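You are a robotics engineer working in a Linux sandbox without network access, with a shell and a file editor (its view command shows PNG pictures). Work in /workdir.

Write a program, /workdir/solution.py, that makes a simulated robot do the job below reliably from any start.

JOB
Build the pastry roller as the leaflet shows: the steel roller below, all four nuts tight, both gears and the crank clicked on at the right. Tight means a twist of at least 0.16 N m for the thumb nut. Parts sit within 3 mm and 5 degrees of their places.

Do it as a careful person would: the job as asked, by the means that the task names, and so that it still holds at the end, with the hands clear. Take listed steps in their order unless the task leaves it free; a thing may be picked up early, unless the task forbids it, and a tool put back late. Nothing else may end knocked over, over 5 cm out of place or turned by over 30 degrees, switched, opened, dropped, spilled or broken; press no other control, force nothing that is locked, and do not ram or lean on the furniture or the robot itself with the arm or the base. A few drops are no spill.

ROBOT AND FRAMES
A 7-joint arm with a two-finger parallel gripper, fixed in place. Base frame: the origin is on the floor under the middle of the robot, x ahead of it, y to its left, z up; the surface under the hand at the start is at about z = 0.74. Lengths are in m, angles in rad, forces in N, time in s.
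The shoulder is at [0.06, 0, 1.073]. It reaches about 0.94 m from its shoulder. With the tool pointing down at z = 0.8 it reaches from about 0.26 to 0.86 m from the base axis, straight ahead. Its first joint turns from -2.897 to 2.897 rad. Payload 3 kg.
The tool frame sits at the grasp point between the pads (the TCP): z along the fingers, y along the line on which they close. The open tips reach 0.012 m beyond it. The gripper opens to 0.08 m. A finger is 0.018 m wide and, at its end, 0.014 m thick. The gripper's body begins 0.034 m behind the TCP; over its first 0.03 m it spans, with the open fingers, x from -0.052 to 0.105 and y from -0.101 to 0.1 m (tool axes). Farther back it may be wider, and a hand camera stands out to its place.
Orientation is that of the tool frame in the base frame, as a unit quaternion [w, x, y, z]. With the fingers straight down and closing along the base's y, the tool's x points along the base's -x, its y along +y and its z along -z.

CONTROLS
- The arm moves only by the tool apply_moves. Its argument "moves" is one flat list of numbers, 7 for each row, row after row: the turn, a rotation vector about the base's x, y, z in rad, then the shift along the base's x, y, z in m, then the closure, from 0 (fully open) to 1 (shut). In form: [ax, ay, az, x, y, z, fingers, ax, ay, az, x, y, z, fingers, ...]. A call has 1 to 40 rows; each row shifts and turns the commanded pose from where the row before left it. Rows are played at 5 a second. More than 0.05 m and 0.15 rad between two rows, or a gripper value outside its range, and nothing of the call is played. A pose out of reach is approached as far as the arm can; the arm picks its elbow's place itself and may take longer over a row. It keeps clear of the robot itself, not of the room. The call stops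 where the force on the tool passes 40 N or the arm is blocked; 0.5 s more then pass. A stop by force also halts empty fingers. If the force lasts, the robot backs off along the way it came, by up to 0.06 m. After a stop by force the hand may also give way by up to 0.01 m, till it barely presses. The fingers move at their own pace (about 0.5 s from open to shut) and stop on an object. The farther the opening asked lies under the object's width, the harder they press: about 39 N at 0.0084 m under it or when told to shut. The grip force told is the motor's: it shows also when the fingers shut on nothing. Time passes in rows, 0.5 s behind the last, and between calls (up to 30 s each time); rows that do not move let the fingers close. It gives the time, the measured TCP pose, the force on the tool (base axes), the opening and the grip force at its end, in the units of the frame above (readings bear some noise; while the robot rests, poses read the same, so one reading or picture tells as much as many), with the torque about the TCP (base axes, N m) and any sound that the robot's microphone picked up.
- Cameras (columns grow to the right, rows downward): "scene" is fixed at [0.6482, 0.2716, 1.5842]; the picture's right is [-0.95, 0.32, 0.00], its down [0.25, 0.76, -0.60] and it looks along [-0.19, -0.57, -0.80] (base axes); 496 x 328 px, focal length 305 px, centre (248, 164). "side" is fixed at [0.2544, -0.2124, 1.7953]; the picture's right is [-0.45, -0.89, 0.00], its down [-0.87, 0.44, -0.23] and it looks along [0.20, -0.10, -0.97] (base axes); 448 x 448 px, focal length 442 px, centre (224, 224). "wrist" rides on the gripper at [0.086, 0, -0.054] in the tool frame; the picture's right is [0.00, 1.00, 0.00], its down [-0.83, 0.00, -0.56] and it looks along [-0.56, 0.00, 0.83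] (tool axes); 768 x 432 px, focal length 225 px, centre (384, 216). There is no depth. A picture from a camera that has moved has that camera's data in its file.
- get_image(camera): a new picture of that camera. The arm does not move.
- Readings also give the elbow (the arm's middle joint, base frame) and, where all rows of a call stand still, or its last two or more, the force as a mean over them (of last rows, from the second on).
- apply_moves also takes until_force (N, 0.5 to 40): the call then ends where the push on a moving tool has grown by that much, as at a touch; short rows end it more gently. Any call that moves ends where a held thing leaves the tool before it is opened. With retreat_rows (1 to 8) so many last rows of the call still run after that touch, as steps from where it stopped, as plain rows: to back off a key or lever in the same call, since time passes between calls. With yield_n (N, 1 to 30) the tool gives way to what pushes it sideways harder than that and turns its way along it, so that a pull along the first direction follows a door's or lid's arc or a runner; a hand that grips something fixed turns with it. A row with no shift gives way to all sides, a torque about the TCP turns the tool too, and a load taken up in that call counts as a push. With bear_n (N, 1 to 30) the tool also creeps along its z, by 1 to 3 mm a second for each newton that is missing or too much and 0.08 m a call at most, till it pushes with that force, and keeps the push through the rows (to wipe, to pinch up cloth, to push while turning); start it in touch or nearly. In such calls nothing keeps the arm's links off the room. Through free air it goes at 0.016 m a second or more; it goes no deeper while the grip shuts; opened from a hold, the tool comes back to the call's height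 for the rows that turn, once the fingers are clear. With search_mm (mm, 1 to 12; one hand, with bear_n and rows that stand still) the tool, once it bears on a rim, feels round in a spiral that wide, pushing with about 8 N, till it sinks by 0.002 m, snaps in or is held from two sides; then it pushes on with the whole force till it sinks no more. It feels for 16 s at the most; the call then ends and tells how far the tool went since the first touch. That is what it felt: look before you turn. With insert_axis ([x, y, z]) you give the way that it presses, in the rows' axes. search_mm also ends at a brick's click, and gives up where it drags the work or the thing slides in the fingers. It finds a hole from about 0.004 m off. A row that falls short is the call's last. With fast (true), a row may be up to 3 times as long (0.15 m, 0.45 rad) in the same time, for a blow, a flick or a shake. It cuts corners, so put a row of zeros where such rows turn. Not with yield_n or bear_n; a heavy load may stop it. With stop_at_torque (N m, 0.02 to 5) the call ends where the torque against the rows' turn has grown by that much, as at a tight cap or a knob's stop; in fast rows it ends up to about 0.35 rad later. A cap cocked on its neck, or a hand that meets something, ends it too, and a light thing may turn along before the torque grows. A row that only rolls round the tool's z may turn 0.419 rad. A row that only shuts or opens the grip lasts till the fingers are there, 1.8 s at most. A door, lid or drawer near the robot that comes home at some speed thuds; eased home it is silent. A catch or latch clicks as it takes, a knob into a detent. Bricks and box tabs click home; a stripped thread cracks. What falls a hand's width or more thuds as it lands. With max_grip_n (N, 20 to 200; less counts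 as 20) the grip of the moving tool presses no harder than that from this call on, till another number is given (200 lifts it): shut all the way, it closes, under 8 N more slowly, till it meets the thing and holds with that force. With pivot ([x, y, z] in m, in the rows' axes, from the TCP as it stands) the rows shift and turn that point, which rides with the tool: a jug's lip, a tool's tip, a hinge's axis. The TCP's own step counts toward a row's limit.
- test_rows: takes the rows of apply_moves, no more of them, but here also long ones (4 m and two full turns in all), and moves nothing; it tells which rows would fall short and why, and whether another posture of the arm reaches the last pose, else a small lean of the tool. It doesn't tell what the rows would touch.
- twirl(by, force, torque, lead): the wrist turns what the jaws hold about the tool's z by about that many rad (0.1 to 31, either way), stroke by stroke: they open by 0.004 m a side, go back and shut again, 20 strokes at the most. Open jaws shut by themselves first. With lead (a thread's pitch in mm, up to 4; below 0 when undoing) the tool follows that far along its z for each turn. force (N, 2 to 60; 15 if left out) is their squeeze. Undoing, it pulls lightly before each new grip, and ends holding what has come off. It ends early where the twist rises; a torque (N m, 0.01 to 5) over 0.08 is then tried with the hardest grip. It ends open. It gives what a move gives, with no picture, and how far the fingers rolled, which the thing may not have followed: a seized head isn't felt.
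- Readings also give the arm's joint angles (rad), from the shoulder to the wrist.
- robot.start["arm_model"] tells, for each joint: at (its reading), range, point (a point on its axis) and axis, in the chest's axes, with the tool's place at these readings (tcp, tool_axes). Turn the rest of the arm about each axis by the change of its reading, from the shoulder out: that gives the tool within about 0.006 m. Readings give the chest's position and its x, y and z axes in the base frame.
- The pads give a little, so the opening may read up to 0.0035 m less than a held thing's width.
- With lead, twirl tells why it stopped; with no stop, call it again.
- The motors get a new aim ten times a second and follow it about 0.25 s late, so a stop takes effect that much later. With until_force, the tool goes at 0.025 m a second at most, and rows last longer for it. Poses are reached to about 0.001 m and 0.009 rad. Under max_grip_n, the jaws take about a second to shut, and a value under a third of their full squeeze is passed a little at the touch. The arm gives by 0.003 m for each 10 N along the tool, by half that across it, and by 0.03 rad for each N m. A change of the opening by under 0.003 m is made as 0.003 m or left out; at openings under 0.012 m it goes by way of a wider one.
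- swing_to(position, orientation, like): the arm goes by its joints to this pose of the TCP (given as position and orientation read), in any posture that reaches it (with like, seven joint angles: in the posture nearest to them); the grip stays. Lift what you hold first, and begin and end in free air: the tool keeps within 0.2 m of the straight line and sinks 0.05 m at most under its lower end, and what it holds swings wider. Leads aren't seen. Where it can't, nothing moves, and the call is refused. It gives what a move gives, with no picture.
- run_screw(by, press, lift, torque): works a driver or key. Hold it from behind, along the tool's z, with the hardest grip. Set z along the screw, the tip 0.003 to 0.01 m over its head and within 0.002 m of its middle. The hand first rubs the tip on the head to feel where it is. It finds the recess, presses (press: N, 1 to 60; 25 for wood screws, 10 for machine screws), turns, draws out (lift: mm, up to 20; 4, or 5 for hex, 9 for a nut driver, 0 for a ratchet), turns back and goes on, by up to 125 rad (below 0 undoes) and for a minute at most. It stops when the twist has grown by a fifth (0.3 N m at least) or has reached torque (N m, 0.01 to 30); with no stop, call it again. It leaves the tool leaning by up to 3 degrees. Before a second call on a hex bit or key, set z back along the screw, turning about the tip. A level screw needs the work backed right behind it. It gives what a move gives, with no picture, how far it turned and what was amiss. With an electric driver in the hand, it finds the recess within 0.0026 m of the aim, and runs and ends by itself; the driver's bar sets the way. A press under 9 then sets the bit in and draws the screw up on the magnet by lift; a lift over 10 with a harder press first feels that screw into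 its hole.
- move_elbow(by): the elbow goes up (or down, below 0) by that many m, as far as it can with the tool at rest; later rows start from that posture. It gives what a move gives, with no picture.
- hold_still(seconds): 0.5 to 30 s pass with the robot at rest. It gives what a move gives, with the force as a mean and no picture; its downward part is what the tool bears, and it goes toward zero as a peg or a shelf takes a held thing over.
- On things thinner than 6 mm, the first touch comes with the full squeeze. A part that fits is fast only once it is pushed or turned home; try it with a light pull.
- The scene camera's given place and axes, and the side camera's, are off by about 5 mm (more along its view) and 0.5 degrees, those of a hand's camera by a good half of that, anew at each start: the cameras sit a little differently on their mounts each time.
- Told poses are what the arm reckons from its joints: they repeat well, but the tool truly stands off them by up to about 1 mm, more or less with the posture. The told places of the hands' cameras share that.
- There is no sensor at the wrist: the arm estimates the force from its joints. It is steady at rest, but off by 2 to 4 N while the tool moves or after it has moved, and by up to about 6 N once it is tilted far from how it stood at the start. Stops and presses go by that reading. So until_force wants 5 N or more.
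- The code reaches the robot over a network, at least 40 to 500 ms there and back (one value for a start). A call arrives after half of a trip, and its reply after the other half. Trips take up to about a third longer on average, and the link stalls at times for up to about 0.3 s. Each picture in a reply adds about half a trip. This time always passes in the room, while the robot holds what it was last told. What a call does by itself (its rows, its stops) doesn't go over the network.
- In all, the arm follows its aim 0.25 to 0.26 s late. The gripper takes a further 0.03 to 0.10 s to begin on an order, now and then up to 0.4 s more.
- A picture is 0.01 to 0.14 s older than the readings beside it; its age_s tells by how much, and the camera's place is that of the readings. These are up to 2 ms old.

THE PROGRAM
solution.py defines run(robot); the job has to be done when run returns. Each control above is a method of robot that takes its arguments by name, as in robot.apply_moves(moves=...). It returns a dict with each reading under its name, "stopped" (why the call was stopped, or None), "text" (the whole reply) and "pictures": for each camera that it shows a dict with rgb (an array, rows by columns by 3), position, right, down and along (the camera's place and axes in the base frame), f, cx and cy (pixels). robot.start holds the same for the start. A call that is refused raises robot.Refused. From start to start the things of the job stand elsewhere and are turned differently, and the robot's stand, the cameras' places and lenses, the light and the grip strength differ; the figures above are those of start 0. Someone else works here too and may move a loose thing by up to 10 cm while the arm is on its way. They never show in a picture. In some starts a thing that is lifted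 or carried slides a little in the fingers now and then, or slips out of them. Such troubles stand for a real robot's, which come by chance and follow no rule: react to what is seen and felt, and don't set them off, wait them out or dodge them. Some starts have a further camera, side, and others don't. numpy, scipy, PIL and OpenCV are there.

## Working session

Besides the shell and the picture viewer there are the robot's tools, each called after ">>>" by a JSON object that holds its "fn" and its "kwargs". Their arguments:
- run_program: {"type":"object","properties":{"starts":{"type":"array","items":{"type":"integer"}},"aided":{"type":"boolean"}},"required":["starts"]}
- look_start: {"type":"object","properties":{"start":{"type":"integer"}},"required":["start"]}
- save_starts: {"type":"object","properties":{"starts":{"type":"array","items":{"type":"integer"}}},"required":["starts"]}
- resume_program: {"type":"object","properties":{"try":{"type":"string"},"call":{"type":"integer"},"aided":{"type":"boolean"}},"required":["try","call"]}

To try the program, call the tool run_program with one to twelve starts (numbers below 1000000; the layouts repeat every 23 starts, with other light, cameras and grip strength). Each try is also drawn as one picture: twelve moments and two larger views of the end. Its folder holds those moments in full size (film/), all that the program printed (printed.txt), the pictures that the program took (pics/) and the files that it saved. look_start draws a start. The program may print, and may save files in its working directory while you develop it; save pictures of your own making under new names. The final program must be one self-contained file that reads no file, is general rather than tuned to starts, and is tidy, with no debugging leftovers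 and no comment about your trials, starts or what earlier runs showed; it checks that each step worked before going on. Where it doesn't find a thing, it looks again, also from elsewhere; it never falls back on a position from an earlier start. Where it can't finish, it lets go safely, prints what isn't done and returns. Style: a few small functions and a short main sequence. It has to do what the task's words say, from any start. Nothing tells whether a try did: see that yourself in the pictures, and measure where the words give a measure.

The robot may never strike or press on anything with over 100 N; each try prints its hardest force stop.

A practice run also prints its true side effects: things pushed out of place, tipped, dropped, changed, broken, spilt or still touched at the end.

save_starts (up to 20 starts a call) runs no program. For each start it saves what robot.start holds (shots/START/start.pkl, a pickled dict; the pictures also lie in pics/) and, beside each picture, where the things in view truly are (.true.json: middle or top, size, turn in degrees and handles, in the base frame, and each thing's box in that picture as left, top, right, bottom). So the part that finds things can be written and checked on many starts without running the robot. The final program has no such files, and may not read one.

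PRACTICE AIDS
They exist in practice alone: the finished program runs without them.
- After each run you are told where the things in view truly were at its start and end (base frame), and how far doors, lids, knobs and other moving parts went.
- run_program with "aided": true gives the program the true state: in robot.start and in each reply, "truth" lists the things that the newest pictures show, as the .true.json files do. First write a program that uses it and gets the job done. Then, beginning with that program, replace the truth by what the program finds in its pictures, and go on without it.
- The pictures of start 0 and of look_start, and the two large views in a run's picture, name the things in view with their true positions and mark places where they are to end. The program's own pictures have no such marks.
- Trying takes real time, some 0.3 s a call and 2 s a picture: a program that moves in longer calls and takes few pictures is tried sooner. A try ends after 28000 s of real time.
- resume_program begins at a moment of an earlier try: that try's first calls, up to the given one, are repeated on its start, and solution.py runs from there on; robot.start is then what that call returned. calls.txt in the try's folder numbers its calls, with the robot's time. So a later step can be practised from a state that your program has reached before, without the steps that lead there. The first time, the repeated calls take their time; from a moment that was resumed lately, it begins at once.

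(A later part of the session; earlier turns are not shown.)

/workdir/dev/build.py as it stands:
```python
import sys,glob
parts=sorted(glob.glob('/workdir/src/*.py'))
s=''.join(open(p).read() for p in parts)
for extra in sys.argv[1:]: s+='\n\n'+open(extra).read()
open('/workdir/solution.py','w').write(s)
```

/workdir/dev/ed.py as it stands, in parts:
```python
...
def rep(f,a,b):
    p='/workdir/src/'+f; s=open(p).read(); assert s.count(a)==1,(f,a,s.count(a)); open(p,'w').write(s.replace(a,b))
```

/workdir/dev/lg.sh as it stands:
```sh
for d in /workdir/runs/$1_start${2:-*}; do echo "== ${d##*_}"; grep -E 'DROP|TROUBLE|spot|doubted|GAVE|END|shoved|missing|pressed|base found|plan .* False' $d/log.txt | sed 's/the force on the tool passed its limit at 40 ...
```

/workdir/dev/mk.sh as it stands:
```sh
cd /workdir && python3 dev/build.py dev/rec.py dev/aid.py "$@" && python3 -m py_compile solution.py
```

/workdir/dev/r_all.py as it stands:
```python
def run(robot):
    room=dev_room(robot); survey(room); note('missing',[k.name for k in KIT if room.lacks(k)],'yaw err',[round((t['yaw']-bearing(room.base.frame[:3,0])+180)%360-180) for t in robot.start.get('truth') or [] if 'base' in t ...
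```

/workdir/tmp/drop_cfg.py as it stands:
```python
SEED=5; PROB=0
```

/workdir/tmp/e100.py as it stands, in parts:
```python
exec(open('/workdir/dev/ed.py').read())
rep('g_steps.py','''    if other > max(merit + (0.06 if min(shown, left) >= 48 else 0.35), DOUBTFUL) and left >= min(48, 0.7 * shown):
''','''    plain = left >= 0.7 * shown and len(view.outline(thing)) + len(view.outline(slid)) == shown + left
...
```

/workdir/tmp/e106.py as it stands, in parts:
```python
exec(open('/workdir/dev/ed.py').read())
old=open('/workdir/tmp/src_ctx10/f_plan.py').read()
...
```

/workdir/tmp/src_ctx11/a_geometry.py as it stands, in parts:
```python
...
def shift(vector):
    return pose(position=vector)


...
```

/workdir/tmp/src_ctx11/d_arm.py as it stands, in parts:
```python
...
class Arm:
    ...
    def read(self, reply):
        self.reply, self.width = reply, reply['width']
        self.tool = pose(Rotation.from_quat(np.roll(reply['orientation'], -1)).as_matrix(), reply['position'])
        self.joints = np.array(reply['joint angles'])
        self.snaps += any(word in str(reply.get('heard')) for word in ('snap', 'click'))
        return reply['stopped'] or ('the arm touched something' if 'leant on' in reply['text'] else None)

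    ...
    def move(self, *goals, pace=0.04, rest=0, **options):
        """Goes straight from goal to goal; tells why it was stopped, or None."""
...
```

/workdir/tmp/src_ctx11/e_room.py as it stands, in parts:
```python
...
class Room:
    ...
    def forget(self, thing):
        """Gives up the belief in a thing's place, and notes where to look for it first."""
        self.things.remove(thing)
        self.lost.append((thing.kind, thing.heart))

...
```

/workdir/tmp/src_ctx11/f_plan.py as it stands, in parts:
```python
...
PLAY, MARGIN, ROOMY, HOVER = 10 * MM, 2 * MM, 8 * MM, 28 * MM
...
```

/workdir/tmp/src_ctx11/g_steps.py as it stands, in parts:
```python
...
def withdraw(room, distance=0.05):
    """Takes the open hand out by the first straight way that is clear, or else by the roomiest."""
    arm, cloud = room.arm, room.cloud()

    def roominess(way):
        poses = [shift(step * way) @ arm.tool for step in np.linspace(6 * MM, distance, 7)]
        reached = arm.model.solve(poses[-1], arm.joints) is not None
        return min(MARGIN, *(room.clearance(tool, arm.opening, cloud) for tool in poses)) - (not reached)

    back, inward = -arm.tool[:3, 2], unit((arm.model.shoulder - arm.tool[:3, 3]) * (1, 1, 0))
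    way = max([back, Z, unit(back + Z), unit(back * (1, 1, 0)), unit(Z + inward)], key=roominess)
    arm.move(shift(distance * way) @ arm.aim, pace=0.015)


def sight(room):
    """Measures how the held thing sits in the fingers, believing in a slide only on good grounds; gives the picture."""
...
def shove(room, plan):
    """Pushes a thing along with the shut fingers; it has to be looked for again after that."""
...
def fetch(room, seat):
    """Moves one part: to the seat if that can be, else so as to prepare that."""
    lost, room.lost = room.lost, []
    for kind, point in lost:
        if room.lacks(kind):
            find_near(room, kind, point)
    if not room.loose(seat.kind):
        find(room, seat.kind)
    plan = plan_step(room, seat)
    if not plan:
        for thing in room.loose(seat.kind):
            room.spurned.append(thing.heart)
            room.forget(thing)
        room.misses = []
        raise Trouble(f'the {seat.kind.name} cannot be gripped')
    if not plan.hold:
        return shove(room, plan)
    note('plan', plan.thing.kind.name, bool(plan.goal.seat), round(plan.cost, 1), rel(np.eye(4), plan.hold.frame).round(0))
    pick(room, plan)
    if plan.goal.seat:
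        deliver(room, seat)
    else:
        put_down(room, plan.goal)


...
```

View /workdir/tmp/a.png

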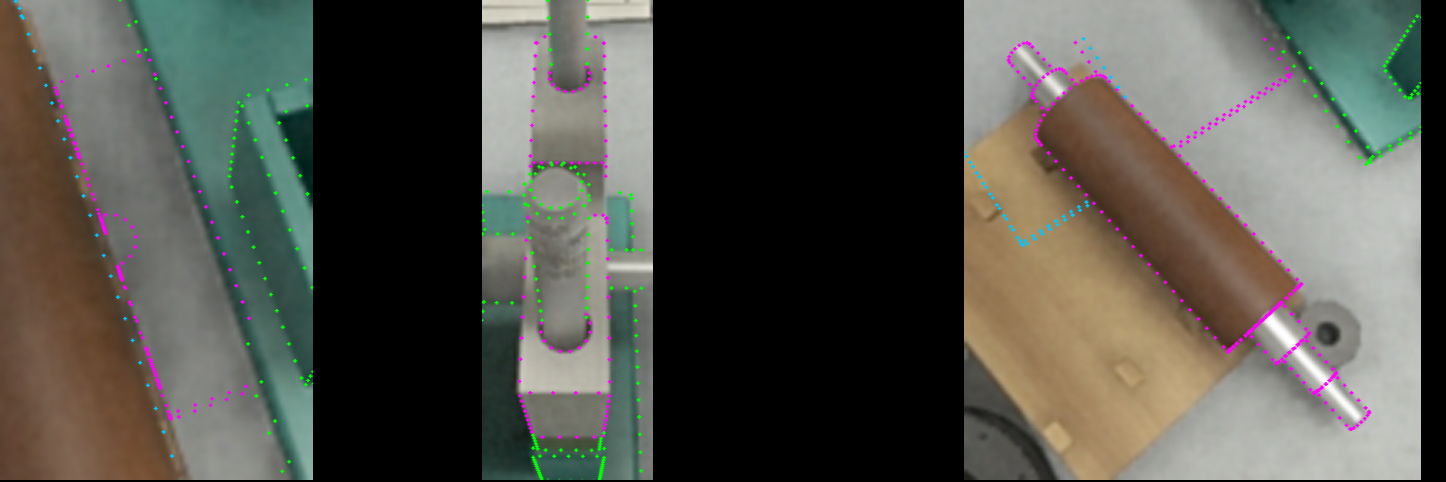

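```bash
cd /workdir && cat dev/ed.py && cat > tmp/e1.py <<'E'
exec(open('/workdir/dev/ed.py').read())
rep('g_steps.py',"for tool in poses)) - (not reached)","for tool in poses)) - MARGIN * (not reached)")
rep('g_steps.py',"arm.move(shift(distance * way) @ arm.aim, pace=0.015)\n\n\ndef sight","arm.move(shift(distance * way) @ arm.aim, pace=0.01, until_force=18)\n\n\ndef sight")
rep('g_steps.py',"        return shove(room, plan)\n","        return shove(room, plan) if plan.thing in room.fresh else room.forget(plan.thing)\n")
E
python3 tmp/e1.py; diff -r src tmp/src_ctx11; cat dev/r_drop.py; cat dev/full.py
```

```text
def sub(fn,a,b,cnt=1):
    fn='/workdir/'+fn; s=open(fn).read(); assert a in s,(fn,a); open(fn,'w').write(s.replace(a,b) if cnt==0 else s.replace(a,b,cnt))
def between(fn,a,b,new):
    fn='/workdir/'+fn; s=open(fn).read(); i=s.index(a); j=s.index(b,i) if b else len(s); open(fn,'w').write(s[:i]+new+s[j:])
def rep(f,a,b):
    p='/workdir/src/'+f; s=open(p).read(); assert s.count(a)==1,(f,a,s.count(a)); open(p,'w').write(s.replace(a,b))
diff -r src/g_steps.py tmp/src_ctx11/g_steps.py
36c36
<         return min(MARGIN, *(room.clearance(tool, arm.opening, cloud) for tool in poses)) - MARGIN * (not reached)
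---
>         return min(MARGIN, *(room.clearance(tool, arm.opening, cloud) for tool in poses)) - (not reached)
40c40
<     arm.move(shift(distance * way) @ arm.aim, pace=0.01, until_force=18)
---
>     arm.move(shift(distance * way) @ arm.aim, pace=0.015)
342c342
<         return shove(room, plan) if plan.thing in room.fresh else room.forget(plan.thing)
---
>         return shove(room, plan)
import os as _os2
_rng=np.random.default_rng([SEED,int(_os2.getcwd().split('start')[-1])])
for _i in range(11,15): SEATS[_i]=SEATS[_i]._replace(frame=at(z=7.5)@SEATS[_i].frame,entry=8*MM,leeway=4*MM)
def tighten(room,nut): nut.fast=True
_hover=hover; _seen=[]
def hover(room,goal):
    if goal.seat and not any(s is goal.seat for s in _seen):
        _seen.append(goal.seat)
        if _rng.random()<PROB:
            arm=room.arm; stance=best_place(room,Hold(inverse(room.in_hand),room.grip,0),goal._replace(margin=0.3*MM),room.cloud())
            if stance.cost<np.inf:
                g=shift(-goal.lead*goal.way)@stance.tool; cloud=room.cloud(); end=room.posture(g,stance.tool,cloud); up,over=room.route(end,0.1,cloud)
                P=[arm.aim]+[arm.model.forward(q)[0] for q in np.linspace(up,over,9)]+[g]; rows=[]
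                for a,b in zip(P,P[1:]):
                    st=twist(a,b); n=int(max(np.linalg.norm(st[:3])/0.14,np.linalg.norm(st[3:])/0.045))+1; rows+=[[*(st/n),1]]*n
                L=np.cumsum([np.linalg.norm(r[3:6])+0.03*np.linalg.norm(r[:3]) for r in rows]); f=_rng.random(); k=int(np.searchsorted(L,f*L[-1]))
                rows=np.array(rows[:k+3]+[[0]*6+[1]]*3); rows[max(k-1,0):k+3,6]=1-(room.grip+9*MM)/OPEN
                for i in range(0,len(rows),40): arm.call('apply_moves',moves=rows[i:i+40].ravel().tolist())
                arm.aim=arm.tool; note('DROP',room.held.kind.name,round(f,2),carry(inverse(room.base.frame),arm.tool[:3,3]).round(3)*1000,arm.width); room.expect_held()
    return _hover(room,goal)
_R={}
def note(*a,view=None,things=None):
    room=_R['room']
    if view is True: view=room.look()
    tag=''
    if view is not None:
        _R['n']=_R.get('n',0)+1; tag=f"[{_R['n']}]"
        _pk.dump(dict(told=view.told,camera=view.camera,focal=view.focal,centre=view.centre,width=room.arm.width,pic=_R['pic'],joints=room.arm.joints,state=pack(room),extra=[(t.kind.name,t.frame) for t in things or []]),open(f"v{_R['n']}.pkl",'wb'))
    if a[0]=='spot':
        sh=things[0].kind.shape; c=carry(things[0].frame,(sh.low.min(0)+sh.high.max(0))/2)
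        tag='err %.0f '%(1000*min([np.linalg.norm(np.array(t['centre'])-c) for t in _R.get('truth') or [] if t['name']==a[1]]+[0.999]))+tag
    with open('log.txt','a') as f: print(f'#{room.robot.n}',*[np.array2string(x,separator=' ',precision=1).replace('  ',' ') if isinstance(x,np.ndarray) else x for x in a],tag,file=f)
def true_err(room,seat):
    T=[t for t in _R.get('truth') or [] if t['name']==seat.kind.name]
    if not T: return None
    d=[carry(inverse(room.base.frame),np.array(t['centre']))-seat.frame[:3,3] for t in T]
    return (min(d,key=np.linalg.norm)*1000).round(1)
def dev_room(robot):
    rec=Rec(robot); room=Room(rec); _R['room']=room; _R['pic']=0
    gi=rec.get_image
    def get_image(**k):
        r=gi(**k); _R['truth']=r.get('truth'); _R['pic']+=1; return r
    rec.get_image=get_image
    return room
def dev_build(room,first=0,last=99):
    t0=_tm.process_time(); w0=_tm.time()
    try:
        for i,seat in list(enumerate(SEATS))[first:last]:
            _pk.dump(pack(room),open(f'state_{i}_{room.robot.n}.pkl','wb')); note('SEAT',i,seat.kind.name,f'cpu {_tm.process_time()-t0:.0f} wall {_tm.time()-w0:.0f} rss {__import__("resource").getrusage(0).ru_maxrss>>10}')
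            fill(room,seat)
            note('TRUE',true_err(room,seat))
        stand_clear(room); note('END',view=True); print('done')
    except Trouble as e: print('GAVE UP',e); note('GAVE UP',e)
    finally: _pk.dump(pack(room),open(f'state_end_{room.robot.n}.pkl','wb'))
```

```bash
cd /workdir && echo "SEED=7; PROB=0.3" > tmp/drop_cfg.py; sh dev/mk.sh dev/full.py dev/r_all.py tmp/drop_cfg.py dev/r_drop.py
```

```text
(no output)
```

>>> {"fn": "run_program", "kwargs": {"starts": [180,182,183,187,191,192,195,197], "aided": true}}

```text
start 180: the program ran to its end; ended at 1489 s after 1043 calls; force stops 0; side effects: none; picture: runs/047_start180/film.png
truly, at the start (base frame, m): roller base middle [0.313, 0.473, 0.826], turned -50.0 degrees; bottom bearing middle [0.174, 0.551, 0.751], turned -45.0 degrees; bottom bearing middle [0.257, 0.617, 0.751], turned 136.0 degrees; double bearing middle [0.296, 0.81, 0.761], turned -92.0 degrees; double bearing middle [0.173, 0.615, 0.761], turned -37.0 degrees; bearing cover middle [0.08, 0.605, 0.752], turned 109.0 degrees; bearing cover middle [0.413, 0.549, 0.752], turned 26.0 degrees; steel roller middle [0.193, 0.318, 0.768], turned -133.0 degrees; wooden roller middle [0.234, 0.379, 0.768], turned -133.0 degrees; feed table middle [0.12, 0.831, 0.792], turned -50.0 degrees; cross bar middle [-0.015, 0.517, 0.756], turned -42.0 degrees; cross bar middle [0.02, 0.555, 0.756], turned -42.0 degrees; yellow gear middle [0.461, 0.099, 0.768], turned -133.0 degrees; blue gear middle [0.499, 0.063, 0.768], turned -133.0 degrees; thumb nut middle [0.359, 0.205, 0.748], turned 152.0 degrees; thumb nut middle [0.381, 0.14, 0.748], turned 120.0 degrees
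truly, at the end (base frame, m): roller base middle [0.313, 0.473, 0.826], turned -50.0 degrees; bottom bearing middle [0.37, 0.41, 0.813], turned 130.0 degrees; bottom bearing middle [0.26, 0.541, 0.813], turned 130.0 degrees; double bearing middle [0.26, 0.541, 0.845], turned 130.0 degrees; double bearing middle [0.369, 0.41, 0.845], turned -50.0 degrees; bearing cover middle [0.26, 0.541, 0.877], turned -50.0 degrees; bearing cover middle [0.37, 0.411, 0.877], turned 130.0 degrees; steel roller middle [0.327, 0.46, 0.824], turned -140.0 degrees; wooden roller middle [0.32, 0.47, 0.865], turned 40.0 degrees; feed table middle [0.274, 0.441, 0.806], turned -50.0 degrees; cross bar middle [0.292, 0.456, 0.893], turned -50.0 degrees; cross bar middle [0.338, 0.495, 0.893], turned -50.0 degrees; yellow gear middle [0.381, 0.396, 0.824], turned -140.0 degrees; blue gear middle [0.381, 0.396, 0.865], turned -140.0 degrees; thumb nut middle [0.347, 0.391, 0.914], turned 177.0 degrees; thumb nut middle [0.393, 0.429, 0.914], turned 132.0 degrees
double bearing: the double bearing slipped out
double bearing: the double bearing slipped out
bearing cover: the bearing cover slipped out
bearing cover: the bearing cover slipped out
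thumb nut: the thumb nut slipped out
thumb nut: the thumb nut slipped out
yellow gear: the yellow gear has moved
crank: the crank slipped out
done

start 182: the program ran to its end; ended at 1350 s after 786 calls; force stops 0; side effects: none; picture: runs/047_start182/film.png
truly, at the start (base frame, m): roller base middle [0.521, 0.451, 0.826], turned -57.0 degrees; bottom bearing middle [0.067, 0.735, 0.751], turned -151.0 degrees; bottom bearing middle [0.307, 0.57, 0.751], turned -141.0 degrees; double bearing middle [0.457, 0.624, 0.761], turned -22.0 degrees; double bearing middle [0.344, 0.744, 0.761], turned 135.0 degrees; bearing cover middle [0.346, 0.672, 0.752], turned 159.0 degrees; bearing cover middle [0.166, 0.67, 0.752], turned -168.0 degrees; steel roller middle [0.262, 0.373, 0.768], turned -137.0 degrees; wooden roller middle [0.306, 0.431, 0.768], turned -137.0 degrees; feed table middle [0.301, 0.847, 0.792], turned -44.0 degrees; cross bar middle [0.045, 0.581, 0.756], turned -53.0 degrees; cross bar middle [0.086, 0.612, 0.756], turned -53.0 degrees; yellow gear middle [0.595, 0.212, 0.768], turned -116.0 degrees; blue gear middle [0.642, 0.19, 0.768], turned -116.0 degrees; thumb nut middle [0.398, 0.329, 0.748], turned 136.0 degrees; thumb nut middle [0.542, 0.132, 0.748], turned -126.0 degrees
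truly, at the end (base frame, m): roller base middle [0.521, 0.451, 0.826], turned -57.0 degrees; bottom bearing middle [0.477, 0.524, 0.813], turned 123.0 degrees; bottom bearing middle [0.57, 0.382, 0.813], turned 123.0 degrees; double bearing middle [0.477, 0.524, 0.845], turned -57.0 degrees; double bearing middle [0.57, 0.382, 0.845], turned 123.0 degrees; bearing cover middle [0.57, 0.381, 0.877], turned 123.0 degrees; bearing cover middle [0.477, 0.524, 0.877], turned 123.0 degrees; steel roller middle [0.534, 0.436, 0.824], turned -147.0 degrees; wooden roller middle [0.528, 0.447, 0.865], turned -147.0 degrees; feed table middle [0.479, 0.424, 0.806], turned -57.0 degrees; cross bar middle [0.549, 0.469, 0.893], turned -57.0 degrees; cross bar middle [0.499, 0.436, 0.893], turned -57.0 degrees; yellow gear middle [0.58, 0.366, 0.824], turned -147.0 degrees; blue gear middle [0.58, 0.366, 0.865], turned -147.0 degrees; thumb nut middle [0.545, 0.365, 0.914], turned 139.0 degrees; thumb nut middle [0.452, 0.507, 0.914], turned -99.0 degrees
steel roller: the steel roller slipped out
double bearing: the double bearing slipped out
double bearing: the double bearing slipped out
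cross bar: the cross bar slipped out
thumb nut: the thumb nut slipped out
blue gear: the blue gear slipped out
done

start 183: the program ran to its end; ended at 4578 s after 2786 calls; force stops 0; side effects: none; picture: runs/047_start183/film.png
truly, at the start (base frame, m): roller base middle [0.22, 0.552, 0.826], turned 0.0 degrees; bottom bearing middle [-0.015, 0.45, 0.751], turned 74.0 degrees; bottom bearing middle [-0.071, 0.658, 0.751], turned -115.0 degrees; double bearing middle [-0.187, 0.379, 0.761], turned -163.0 degrees; double bearing middle [0.19, 0.666, 0.761], turned 59.0 degrees; bearing cover middle [0.027, 0.637, 0.752], turned -58.0 degrees; bearing cover middle [0.039, 0.533, 0.752], turned -39.0 degrees; steel roller middle [0.216, 0.365, 0.768], turned -94.0 degrees; wooden roller middle [0.209, 0.438, 0.768], turned -94.0 degrees; feed table middle [-0.239, 0.519, 0.792], turned -105.0 degrees; cross bar middle [-0.025, 0.348, 0.756], turned 0.0 degrees; cross bar middle [-0.024, 0.4, 0.756], turned 0.0 degrees; yellow gear middle [0.591, 0.476, 0.768], turned -108.0 degrees; blue gear middle [0.64, 0.461, 0.768], turned -108.0 degrees; thumb nut middle [0.488, 0.412, 0.748], turned 2.0 degrees; thumb nut middle [0.377, 0.348, 0.748], turned 44.0 degrees
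truly, at the end (base frame, m): roller base middle [0.22, 0.552, 0.826], turned 0.0 degrees; bottom bearing middle [0.306, 0.555, 0.813], turned 0.0 degrees; bottom bearing middle [0.135, 0.555, 0.813], turned -180.0 degrees; double bearing middle [0.135, 0.556, 0.845], turned 180.0 degrees; double bearing middle [0.306, 0.555, 0.845], turned 0.0 degrees; bearing cover middle [0.306, 0.555, 0.877], turned 180.0 degrees; bearing cover middle [0.135, 0.556, 0.877], turned 0.0 degrees; steel roller middle [0.242, 0.556, 0.824], turned -90.0 degrees; wooden roller middle [0.227, 0.556, 0.865], turned -90.0 degrees; feed table middle [0.22, 0.502, 0.806], turned 0.0 degrees; cross bar middle [0.22, 0.524, 0.893], turned 0.0 degrees; cross bar middle [0.22, 0.586, 0.893], turned 0.0 degrees; yellow gear middle [0.591, 0.476, 0.768], turned -108.0 degrees; blue gear middle [0.64, 0.461, 0.768], turned -108.0 degrees; thumb nut middle [0.135, 0.525, 0.914], turned 43.0 degrees; thumb nut middle [0.305, 0.525, 0.914], turned -31.0 degrees
steel roller: the steel roller slipped out
double bearing: the arm was stopped: stopped in row 11: the arm was blocked (arm near the robot's body); the commanded pose is now the measured one
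double bearing: the double bearing slipped out
bearing cover: the bearing cover is not as it was
cross bar: the cross bar slipped out
thumb nut: the thumb nut slipped out
thumb nut: the thumb nut slipped out
thumb nut: the grip on the thumb nut failed
thumb nut: the thumb nut is not to be seen
GAVE UP the thumb nut is not to be seen

start 187: the program ran to its end; ended at 1453 s after 898 calls; force stops 0; side effects: none; picture: runs/047_start187/film.png
truly, at the start (base frame, m): roller base middle [0.464, -0.452, 0.826], turned -139.0 degrees; bottom bearing middle [0.575, -0.24, 0.751], turned -163.0 degrees; bottom bearing middle [0.45, -0.217, 0.751], turned -133.0 degrees; double bearing middle [0.61, -0.347, 0.761], turned -177.0 degrees; double bearing middle [0.723, -0.373, 0.761], turned 161.0 degrees; bearing cover middle [0.688, -0.263, 0.752], turned -117.0 degrees; bearing cover middle [0.649, -0.475, 0.752], turned -27.0 degrees; steel roller middle [0.332, -0.318, 0.768], turned 135.0 degrees; wooden roller middle [0.391, -0.361, 0.768], turned 135.0 degrees; feed table middle [0.865, -0.29, 0.792], turned 69.0 degrees; cross bar middle [0.524, -0.088, 0.756], turned -130.0 degrees; cross bar middle [0.564, -0.122, 0.756], turned -130.0 degrees; yellow gear middle [0.134, -0.533, 0.768], turned 126.0 degrees; blue gear middle [0.092, -0.563, 0.768], turned 126.0 degrees; thumb nut middle [0.22, -0.485, 0.748], turned 30.0 degrees; thumb nut middle [0.154, -0.45, 0.748], turned -98.0 degrees
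truly, at the end (base frame, m): roller base middle [0.464, -0.452, 0.826], turned -139.0 degrees; bottom bearing middle [0.532, -0.399, 0.813], turned 41.0 degrees; bottom bearing middle [0.402, -0.51, 0.813], turned 40.0 degrees; double bearing middle [0.532, -0.399, 0.845], turned 41.0 degrees; double bearing middle [0.402, -0.51, 0.845], turned -140.0 degrees; bearing cover middle [0.532, -0.399, 0.877], turned -139.0 degrees; bearing cover middle [0.402, -0.509, 0.877], turned -139.0 degrees; steel roller middle [0.452, -0.467, 0.824], turned 130.0 degrees; wooden roller middle [0.461, -0.459, 0.865], turned 130.0 degrees; feed table middle [0.432, -0.414, 0.806], turned 41.0 degrees; cross bar middle [0.447, -0.432, 0.893], turned -140.0 degrees; cross bar middle [0.486, -0.477, 0.893], turned -140.0 degrees; yellow gear middle [0.388, -0.521, 0.824], turned 130.0 degrees; blue gear middle [0.388, -0.521, 0.865], turned 130.0 degrees; thumb nut middle [0.382, -0.487, 0.914], turned 41.0 degrees; thumb nut middle [0.421, -0.533, 0.914], turned -51.0 degrees
bottom bearing: the bottom bearing slipped out
bottom bearing: the bottom bearing slipped out
bottom bearing: the bottom bearing is not as it was
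double bearing: the double bearing slipped out
cross bar: the cross bar slipped out
done

start 191: the program ran to its end; ended at 1391 s after 1122 calls; force stops 0; side effects: none; picture: runs/047_start191/film.png
truly, at the start (base frame, m): roller base middle [0.617, 0.405, 0.826], turned -24.0 degrees; bottom bearing middle [0.462, 0.578, 0.751], turned -75.0 degrees; bottom bearing middle [0.337, 0.649, 0.751], turned 118.0 degrees; double bearing middle [0.365, 0.529, 0.761], turned -146.0 degrees; double bearing middle [0.416, 0.609, 0.761], turned -44.0 degrees; bearing cover middle [0.484, 0.507, 0.752], turned 135.0 degrees; bearing cover middle [0.114, 0.643, 0.752], turned 99.0 degrees; steel roller middle [0.408, 0.297, 0.768], turned -140.0 degrees; wooden roller middle [0.456, 0.352, 0.768], turned -140.0 degrees; feed table middle [0.405, 0.778, 0.792], turned -45.0 degrees; cross bar middle [0.208, 0.506, 0.756], turned -42.0 degrees; cross bar middle [0.243, 0.544, 0.756], turned -42.0 degrees; yellow gear middle [0.643, 0.075, 0.768], turned -120.0 degrees; blue gear middle [0.688, 0.049, 0.768], turned -120.0 degrees; thumb nut middle [0.509, 0.16, 0.748], turned -73.0 degrees; thumb nut middle [0.746, 0.147, 0.748], turned 145.0 degrees
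truly, at the end (base frame, m): roller base middle [0.617, 0.405, 0.826], turned -24.0 degrees; bottom bearing middle [0.697, 0.374, 0.813], turned -25.0 degrees; bottom bearing middle [0.541, 0.443, 0.813], turned 156.0 degrees; double bearing middle [0.541, 0.443, 0.856], turned 156.0 degrees; double bearing middle [0.416, 0.609, 0.761], turned -44.0 degrees; bearing cover middle [0.484, 0.507, 0.752], turned 135.0 degrees; bearing cover middle [0.114, 0.643, 0.752], turned 99.0 degrees; steel roller middle [0.641, 0.406, 0.827], turned -121.0 degrees; wooden roller middle [0.451, 0.349, 0.768], turned 40.0 degrees; feed table middle [0.597, 0.36, 0.806], turned -24.0 degrees; cross bar middle [0.208, 0.506, 0.756], turned -42.0 degrees; cross bar middle [0.243, 0.544, 0.756], turned -42.0 degrees; yellow gear middle [0.643, 0.075, 0.768], turned -120.0 degrees; blue gear middle [0.688, 0.049, 0.768], turned -120.0 degrees; thumb nut middle [0.509, 0.16, 0.748], turned -73.0 degrees; thumb nut middle [0.746, 0.147, 0.748], turned 145.0 degrees
bottom bearing: the bottom bearing slipped out
bottom bearing: the bottom bearing slipped out
feed table: the feed table slipped out
GAVE UP the double bearing is not fitted

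start 192: the program did not end by itself; ended at 953 s after 488 calls; force stops 0; side effects: pr drive on the floor; picture: runs/047_start192/film.png
truly, at the start (base frame, m): roller base middle [0.345, 0.588, 0.826], turned -1.0 degrees; bottom bearing middle [0.15, 0.476, 0.751], turned 5.0 degrees; bottom bearing middle [0.147, 0.737, 0.751], turned -136.0 degrees; double bearing middle [0.182, 0.62, 0.761], turned -2.0 degrees; double bearing middle [0.06, 0.619, 0.761], turned -59.0 degrees; bearing cover middle [0.043, 0.52, 0.752], turned -16.0 degrees; bearing cover middle [0.038, 0.718, 0.752], turned -141.0 degrees; steel roller middle [0.318, 0.354, 0.768], turned -108.0 degrees; wooden roller middle [0.328, 0.427, 0.768], turned -107.0 degrees; feed table middle [-0.123, 0.599, 0.792], turned -84.0 degrees; cross bar middle [0.033, 0.336, 0.756], turned -7.0 degrees; cross bar middle [0.039, 0.388, 0.756], turned -7.0 degrees; yellow gear middle [0.692, 0.405, 0.768], turned -65.0 degrees; blue gear middle [0.739, 0.427, 0.768], turned -65.0 degrees; thumb nut middle [0.51, 0.338, 0.748], turned 137.0 degrees; thumb nut middle [0.584, 0.476, 0.748], turned -156.0 degrees
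truly, at the end (base frame, m): roller base middle [0.345, 0.588, 0.826], turned -1.0 degrees; bottom bearing middle [0.261, 0.592, 0.813], turned -1.0 degrees; bottom bearing middle [0.43, 0.589, 0.813], turned 179.0 degrees; double bearing middle [0.182, 0.62, 0.761], turned -2.0 degrees; double bearing middle [0.06, 0.619, 0.761], turned -59.0 degrees; bearing cover middle [0.043, 0.52, 0.752], turned -16.0 degrees; bearing cover middle [0.038, 0.718, 0.752], turned -141.0 degrees; steel roller middle [0.971, -0.195, 0.02], turned 156.0 degrees; wooden roller middle [0.328, 0.427, 0.768], turned 73.0 degrees; feed table middle [-0.123, 0.599, 0.792], turned -84.0 degrees; cross bar middle [0.033, 0.336, 0.756], turned -7.0 degrees; cross bar middle [0.039, 0.388, 0.756], turned -7.0 degrees; yellow gear middle [0.692, 0.405, 0.768], turned -65.0 degrees; blue gear middle [0.739, 0.427, 0.768], turned -65.0 degrees; thumb nut middle [0.51, 0.338, 0.748], turned 137.0 degrees; thumb nut middle [0.584, 0.476, 0.748], turned -156.0 degrees
steel roller: the steel roller slipped out

start 195: the program ran to its end; ended at 1553 s after 1023 calls; force stops 0; side effects: none; picture: runs/047_start195/film.png
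truly, at the start (base frame, m): roller base middle [0.654, -0.032, 0.826], turned -87.0 degrees; bottom bearing middle [0.589, 0.121, 0.751], turned 62.0 degrees; bottom bearing middle [0.736, 0.146, 0.751], turned -155.0 degrees; double bearing middle [0.616, 0.222, 0.761], turned 45.0 degrees; double bearing middle [0.742, 0.263, 0.761], turned -16.0 degrees; bearing cover middle [0.764, 0.007, 0.752], turned -167.0 degrees; bearing cover middle [0.481, 0.136, 0.752], turned 87.0 degrees; steel roller middle [0.446, -0.058, 0.768], turned 180.0 degrees; wooden roller middle [0.518, -0.046, 0.768], turned 180.0 degrees; feed table middle [0.623, 0.421, 0.792], turned 1.0 degrees; cross bar middle [0.461, 0.282, 0.756], turned -96.0 degrees; cross bar middle [0.513, 0.276, 0.756], turned -96.0 degrees; yellow gear middle [0.463, -0.358, 0.768], turned 166.0 degrees; blue gear middle [0.451, -0.409, 0.768], turned 166.0 degrees; thumb nut middle [0.455, -0.205, 0.748], turned 90.0 degrees; thumb nut middle [0.435, -0.286, 0.748], turned 95.0 degrees
truly, at the end (base frame, m): roller base middle [0.654, -0.032, 0.826], turned -87.0 degrees; bottom bearing middle [0.661, -0.117, 0.813], turned 92.0 degrees; bottom bearing middle [0.654, 0.054, 0.813], turned 93.0 degrees; double bearing middle [0.661, -0.117, 0.845], turned -88.0 degrees; double bearing middle [0.653, 0.054, 0.845], turned -87.0 degrees; bearing cover middle [0.661, -0.117, 0.877], turned 93.0 degrees; bearing cover middle [0.653, 0.054, 0.877], turned 93.0 degrees; steel roller middle [0.658, -0.051, 0.824], turned -178.0 degrees; wooden roller middle [0.657, -0.039, 0.865], turned -178.0 degrees; feed table middle [0.605, -0.034, 0.806], turned -87.0 degrees; cross bar middle [0.627, -0.033,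 0.893], turned 92.0 degrees; cross bar middle [0.687, -0.03, 0.893], turned -88.0 degrees; yellow gear middle [0.661, -0.135, 0.824], turned -178.0 degrees; blue gear middle [0.662, -0.135, 0.865], turned -178.0 degrees; thumb nut middle [0.683, 0.054, 0.914], turned 122.0 degrees; thumb nut middle [0.691, -0.115, 0.914], turned 97.0 degrees
feed table: the feed table slipped out
feed table: the grip on the feed table failed
feed table: the grip on the feed table failed
feed table: the feed table does not sit well in the hand
wooden roller: the wooden roller slipped out
cross bar: the cross bar slipped out
thumb nut: the thumb nut slipped out
thumb nut: the thumb nut slipped out
done

start 197: the program ran to its end; ended at 1000 s after 709 calls; force stops 0; side effects: none; picture: runs/047_start197/film.png
truly, at the start (base frame, m): roller base middle [0.475, 0.305, 0.826], turned -45.0 degrees; bottom bearing middle [0.637, 0.257, 0.751], turned 139.0 degrees; bottom bearing middle [0.11, 0.59, 0.751], turned 117.0 degrees; double bearing middle [0.344, 0.547, 0.761], turned 68.0 degrees; double bearing middle [0.402, 0.443, 0.761], turned -33.0 degrees; bearing cover middle [0.25, 0.413, 0.752], turned -47.0 degrees; bearing cover middle [0.3, 0.357, 0.752], turned -20.0 degrees; steel roller middle [0.373, 0.137, 0.768], turned -133.0 degrees; wooden roller middle [0.414, 0.197, 0.768], turned -133.0 degrees; feed table middle [0.28, 0.632, 0.802], turned -151.0 degrees; cross bar middle [0.145, 0.317, 0.756], turned -45.0 degrees; cross bar middle [0.182, 0.354, 0.756], turned -45.0 degrees; yellow gear middle [0.607, -0.017, 0.768], turned -170.0 degrees; blue gear middle [0.616, -0.068, 0.768], turned -170.0 degrees; thumb nut middle [0.554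, 0.069, 0.748], turned 62.0 degrees; thumb nut middle [0.471, 0.023, 0.748], turned 153.0 degrees
truly, at the end (base frame, m): roller base middle [0.475, 0.305, 0.826], turned -45.0 degrees; bottom bearing middle [0.417, 0.369, 0.813], turned 135.0 degrees; bottom bearing middle [0.537, 0.248, 0.813], turned -45.0 degrees; double bearing middle [0.417, 0.369, 0.845], turned -45.0 degrees; double bearing middle [0.538, 0.248, 0.845], turned -45.0 degrees; bearing cover middle [0.417, 0.368, 0.877], turned -45.0 degrees; bearing cover middle [0.538, 0.248, 0.877], turned 135.0 degrees; steel roller middle [0.491, 0.294, 0.824], turned -135.0 degrees; wooden roller middle [0.483, 0.303, 0.865], turned -135.0 degrees; feed table middle [0.44, 0.27, 0.806], turned -45.0 degrees; cross bar middle [0.456, 0.287, 0.893], turned 135.0 degrees; cross bar middle [0.499, 0.329, 0.893], turned -45.0 degrees; yellow gear middle [0.55, 0.235, 0.824], turned -135.0 degrees; blue gear middle [0.55, 0.235, 0.865], turned -135.0 degrees; thumb nut middle [0.438, 0.389, 0.914], turned -137.0 degrees; thumb nut middle [0.516, 0.226, 0.914], turned 178.0 degrees
bottom bearing: the bottom bearing slipped out
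thumb nut: the thumb nut slipped out
done
```

```bash
cd /workdir; sh dev/lg.sh 047 183 110; sh dev/lg.sh 047 191 110 | head -30; sh dev/lg.sh 047 192 110; tail -5 runs/047_start192/printed.txt; tail -3 runs/047_start192/calls.log | cut -c1-200; tail -4 runs/047_start192/calls.txt | cut -c1-200; ls runs/047_start192 | head -50 | tr '\n' ' '; grep SEAT runs/047_start192/log.txt; grep SEAT runs/047_start183/log.txt | tail -2; free -m
```

```text
== start183
#94 spot cross bar 0.74 [-2. 35. 76.] [0. 0. 1.] err 1 [1]
#107 spot thumb nut 0.82 [39. 51. 75.] [0. 0. 1.] err 143 [2]
#107 missing [] yaw err [0] [ 0.2 -0.1 -0. -1.7 3. -1. ] 
#159 DROP steel roller 0.17 
#160 T steel roller slipped out [16]
#187 spot steel roller 0.79 [20. 37. 77.] [-0. -0. -1.] err 1 [17]
#237 T arm was stopped: stopped in row 11: the arm was blocked (arm near the robot's body); the commanded pose
#280 DROP double 0.48 
#281 T double slipped out [38]
#307 spot double 0.75 [20. 66. 76.] [ 0. -0. 1.] err 2 [39]
#320 spot double 0.71 [20. 66. 76.] [0. 0. 1.] err 1 [40]
#353 spot wooden roller 0.83 [20. 44. 77.] [ 0. -0. 1.] err 1 [47]
#360 shoved [1. 0.2 0.5] [-4.3, 0.7, -3.0] None 
#377 spot wooden roller 0.84 [29. 38. 77.] [-0. -0. -1.] err 2 [48]
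#404 T cover is not as it was [55]
#431 spot cover 0.82 [10. 67. 75.] [0. 0. 1.] err 1 [56]
#444 spot cover 0.79 [10. 67. 75.] [0. 0. 1.] err 1 [57]
#532 DROP cross bar 0.29 
#533 T cross bar slipped out [78]
#559 spot cross bar 0.83 [-2. 36. 76.] [-0. 0. 1.] err 2 [79]
#572 spot cross bar 0.73 [-2. 36. 76.] [ 0. -0. 1.] err 1 [80]
#602 DROP thumb nut 0.47 
#603 T thumb nut slipped out [88]
#629 spot thumb nut 0.82 [43. 45. 75.] [0. 0. 1.] err 1 [89]
#642 spot thumb nut 0.83 [43. 45. 75.] [0. 0. 1.] err 1 [90]
#676 DROP thumb nut 0.9 
#677 T thumb nut slipped out [100]
#716 spot thumb nut 0.57 [25. 54. 89.] [-0.1 -0.9 -0.4] err 120 [101]
#749 T grip on the thumb nut failed [110]
#776 spot thumb nut 0.82 [38. 35. 75.] [0. 0. 1.] err 1 [111]
#825 spot thumb nut 0.58 [25. 54. 89.] [-0.1 -0.9 -0.4] err 61 [119]
#830 shoved [-137.4  1.8  1.7] [-6.0, 1.4, 1.0] stopped in row 12: the force on the tool changed by as much as
#1364 spot thumb nut 0.42 [28. 54. 90.] [-1. -0. -0.2] err 33 [120]
#1369 shoved [-114.8  4.2  2.2] [-6.9, -1.1, 2.2] stopped in row 7: the force on the tool changed by as much a
#1912 spot thumb nut 0.5 [28. 54. 90.] [-1.  0. -0.3] err 33 [121]
#1918 shoved [ 4.5 -0.5 3.5] [6.7, -3.2, 7.1] None 
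#1946 spot thumb nut 0.57 [28. 54. 90.] [-0. -0.9 -0.4] err 39 [122]
#2786 T thumb nut is not to be seen [123]
#2786 GAVE UP the thumb nut is not to be seen 
== start191
#91 spot cover 0.65 [11. 64. 75.] [0. 0. 1.] err 0 [1]
#91 missing [] yaw err [0] [-0.1 0.1 -0.2 2.5 1.2 5.4] 
#100 DROP bottom 0.19 
#101 T bottom slipped out [3]
#126 spot bottom 0.81 [34. 65. 75.] [0. 0. 1.] err 0 [4]
#139 spot bottom 0.77 [34. 65. 75.] [0. 0. 1.] err 1 [5]
#169 DROP bottom 0.15 
#170 T bottom slipped out [13]
#195 spot bottom 0.76 [46. 58. 75.] [0. 0. 1.] err 1 [14]
#250 DROP feed table 0.92 
#251 T feed table slipped out [28]
#278 spot feed table 0.68 [54. 37. 78.] [-0.  0.9 0.4] err 1 [29]
#291 spot feed table 0.67 [54. 37. 78.] [-0.  0.9 0.4] err 1 [30]
#361 pressed 0.1 True [-1.2, 1.0, 2.7] 0 [45]
#381 pressed 0.1 True [-1.2, -0.8, 3.2] 0 [48]
#401 pressed 0.1 True [-1.9, -0.2, 1.7] 0 [51]
#421 pressed 0.1 True [-1.9, -0.9, 2.6] 0 [54]
#441 pressed 0.1 True [-1.9, 0.2, 3.1] 0 [57]
#461 pressed 0.1 True [-0.1, 1.3, 4.5] 0 [60]
#481 pressed 0.1 True [-0.6, -0.7, 3.6] 0 [63]
#501 pressed 0.1 True [-1.1, -1.2, 4.0] 0 [66]
#521 pressed 0.1 True [-1.4, -1.6, 4.3] 0 [69]
#541 pressed 0.1 True [-1.5, -0.2, 3.9] 0 [72]
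#561 pressed 0.1 True [-1.3, -1.0, 2.5] 0 [75]
#581 pressed 0.1 True [-1.3, 0.2, 2.7] 0 [78]
#601 pressed 0.1 True [0.3, -0.9, 4.9] 0 [81]
#621 pressed 0.1 True [-1.8, 0.4, 3.4] 0 [84]
#641 pressed 0.1 True [-0.6, 0.3, 2.4] 0 [87]
#661 pressed 0.1 True [-1.8, -0.3, 3.0] 0 [90]
== start192
#90 spot thumb nut 0.76 [51. 34. 75.] [-0. -0. 1.] err 1 [1]
#120 spot double 0.75 [18. 62. 76.] [0. 0. 1.] err 1 [2]
#133 spot cover 0.76 [ 4. 72. 75.] [-0. 0. 1.] err 1 [3]
#133 missing [] yaw err [0] [ 0.1 0. -0.1 -1.1 -2.2 -0.9] 
#186 DROP steel roller 0.26 
#187 T steel roller slipped out [17]
steel roller: the steel roller slipped out
#486 swing_to {'position': [0.413382715655995, 0.5691742799606357, 0.9805997678617413], 'like': [1.027555831981973, 0.4511484884230152, -0.018483473944790073, 1.6802127538179552, 0.025270195659850014,
#487 apply_moves {'moves': '1 rows'} | t: 952.3 | position: [0.4138, 0.5694, 0.9804] | orientation: [-0.003, 0.907, -0.42, -0.007] | force: [-0.2, 1.7, 0.0] | torque: [-0.27, -0.02, -0.03] | width: 0.
#488 get_image {'camera': 'wrist'} | taken
481 949.4 s apply_moves
482 951.2 s swing_to
483 952.3 s apply_moves
484 952.7 s get_image
calls.log calls.txt film film.png log.txt pics printed.txt solution.py state_0_133.pkl state_1_155.pkl state_2_176.pkl v1.pkl v10.pkl v11.pkl v12.pkl v13.pkl v14.pkl v15.pkl v16.pkl v17.pkl v2.pkl v3.pkl v4.pkl v5.pkl v6.pkl v7.pkl v8.pkl v9.pkl #133 SEAT 0 bottom bearing cpu 0 wall 0 rss 359 
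#155 SEAT 1 bottom bearing cpu 3 wall 27 rss 359 
#176 SEAT 2 steel roller cpu 5 wall 56 rss 359 
#742 SEAT 13 thumb nut cpu 303 wall 1220 rss 355 
#800 SEAT 14 thumb nut cpu 311 wall 1271 rss 355 
               total        used        free      shared  buff/cache   available
Mem:            3984         385        3580          13         274        3599
Swap:              0           0           0
```

```bash
cd /workdir && dmesg 2>/dev/null | tail -5; cat /sys/fs/cgroup/memory.events 2>/dev/null; cat /sys/fs/cgroup/memory.max 2>/dev/null; cat /sys/fs/cgroup/memory.peak 2>/dev/null; grep -h SEAT runs/047_*/log.txt | awk '{print $NF}' | sort -n | uniq -c; ls -la --time-style=full-iso runs/047_start192/calls.log runs/047_start192/printed.txt runs/047_start192/solution.py runs/047_start19[157]/calls.log runs/047_start18*/calls.log; tail -3 runs/047_start192/calls.txt; python3 dev/look.py 047_start183:100 047_start183:101 047_start183:119 047_start183:120 047_start183:122 047_start191:45
```

```text
     18 257
     18 324
     18 335
      5 349
     15 355
      3 359
     18 366
     18 370
-rw-r--r-- 1 agent agent 310816 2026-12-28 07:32:41.161972585 +0000 runs/047_start180/calls.log
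-rw-r--r-- 1 agent agent 227438 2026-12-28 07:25:17.529956370 +0000 runs/047_start182/calls.log
-rw-r--r-- 1 agent agent 924787 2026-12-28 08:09:25.302053144 +0000 runs/047_start183/calls.log
-rw-r--r-- 1 agent agent 273044 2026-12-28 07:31:50.825970745 +0000 runs/047_start187/calls.log
-rw-r--r-- 1 agent agent 348889 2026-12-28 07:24:08.917953862 +0000 runs/047_start191/calls.log
-rw-r--r-- 1 agent agent 160812 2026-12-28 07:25:22.909956567 +0000 runs/047_start192/calls.log
-rw-r--r-- 1 agent agent     43 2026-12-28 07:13:56.650063494 +0000 runs/047_start192/printed.txt
-rw-r--r-- 1 agent agent 106781 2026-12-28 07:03:56.855182365 +0000 runs/047_start192/solution.py
-rw-r--r-- 1 agent agent 316158 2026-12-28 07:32:37.713972459 +0000 runs/047_start195/calls.log
-rw-r--r-- 1 agent agent 204721 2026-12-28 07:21:17.989947615 +0000 runs/047_start197/calls.log
482 951.2 s swing_to
483 952.3 s apply_moves
484 952.7 s get_image
```

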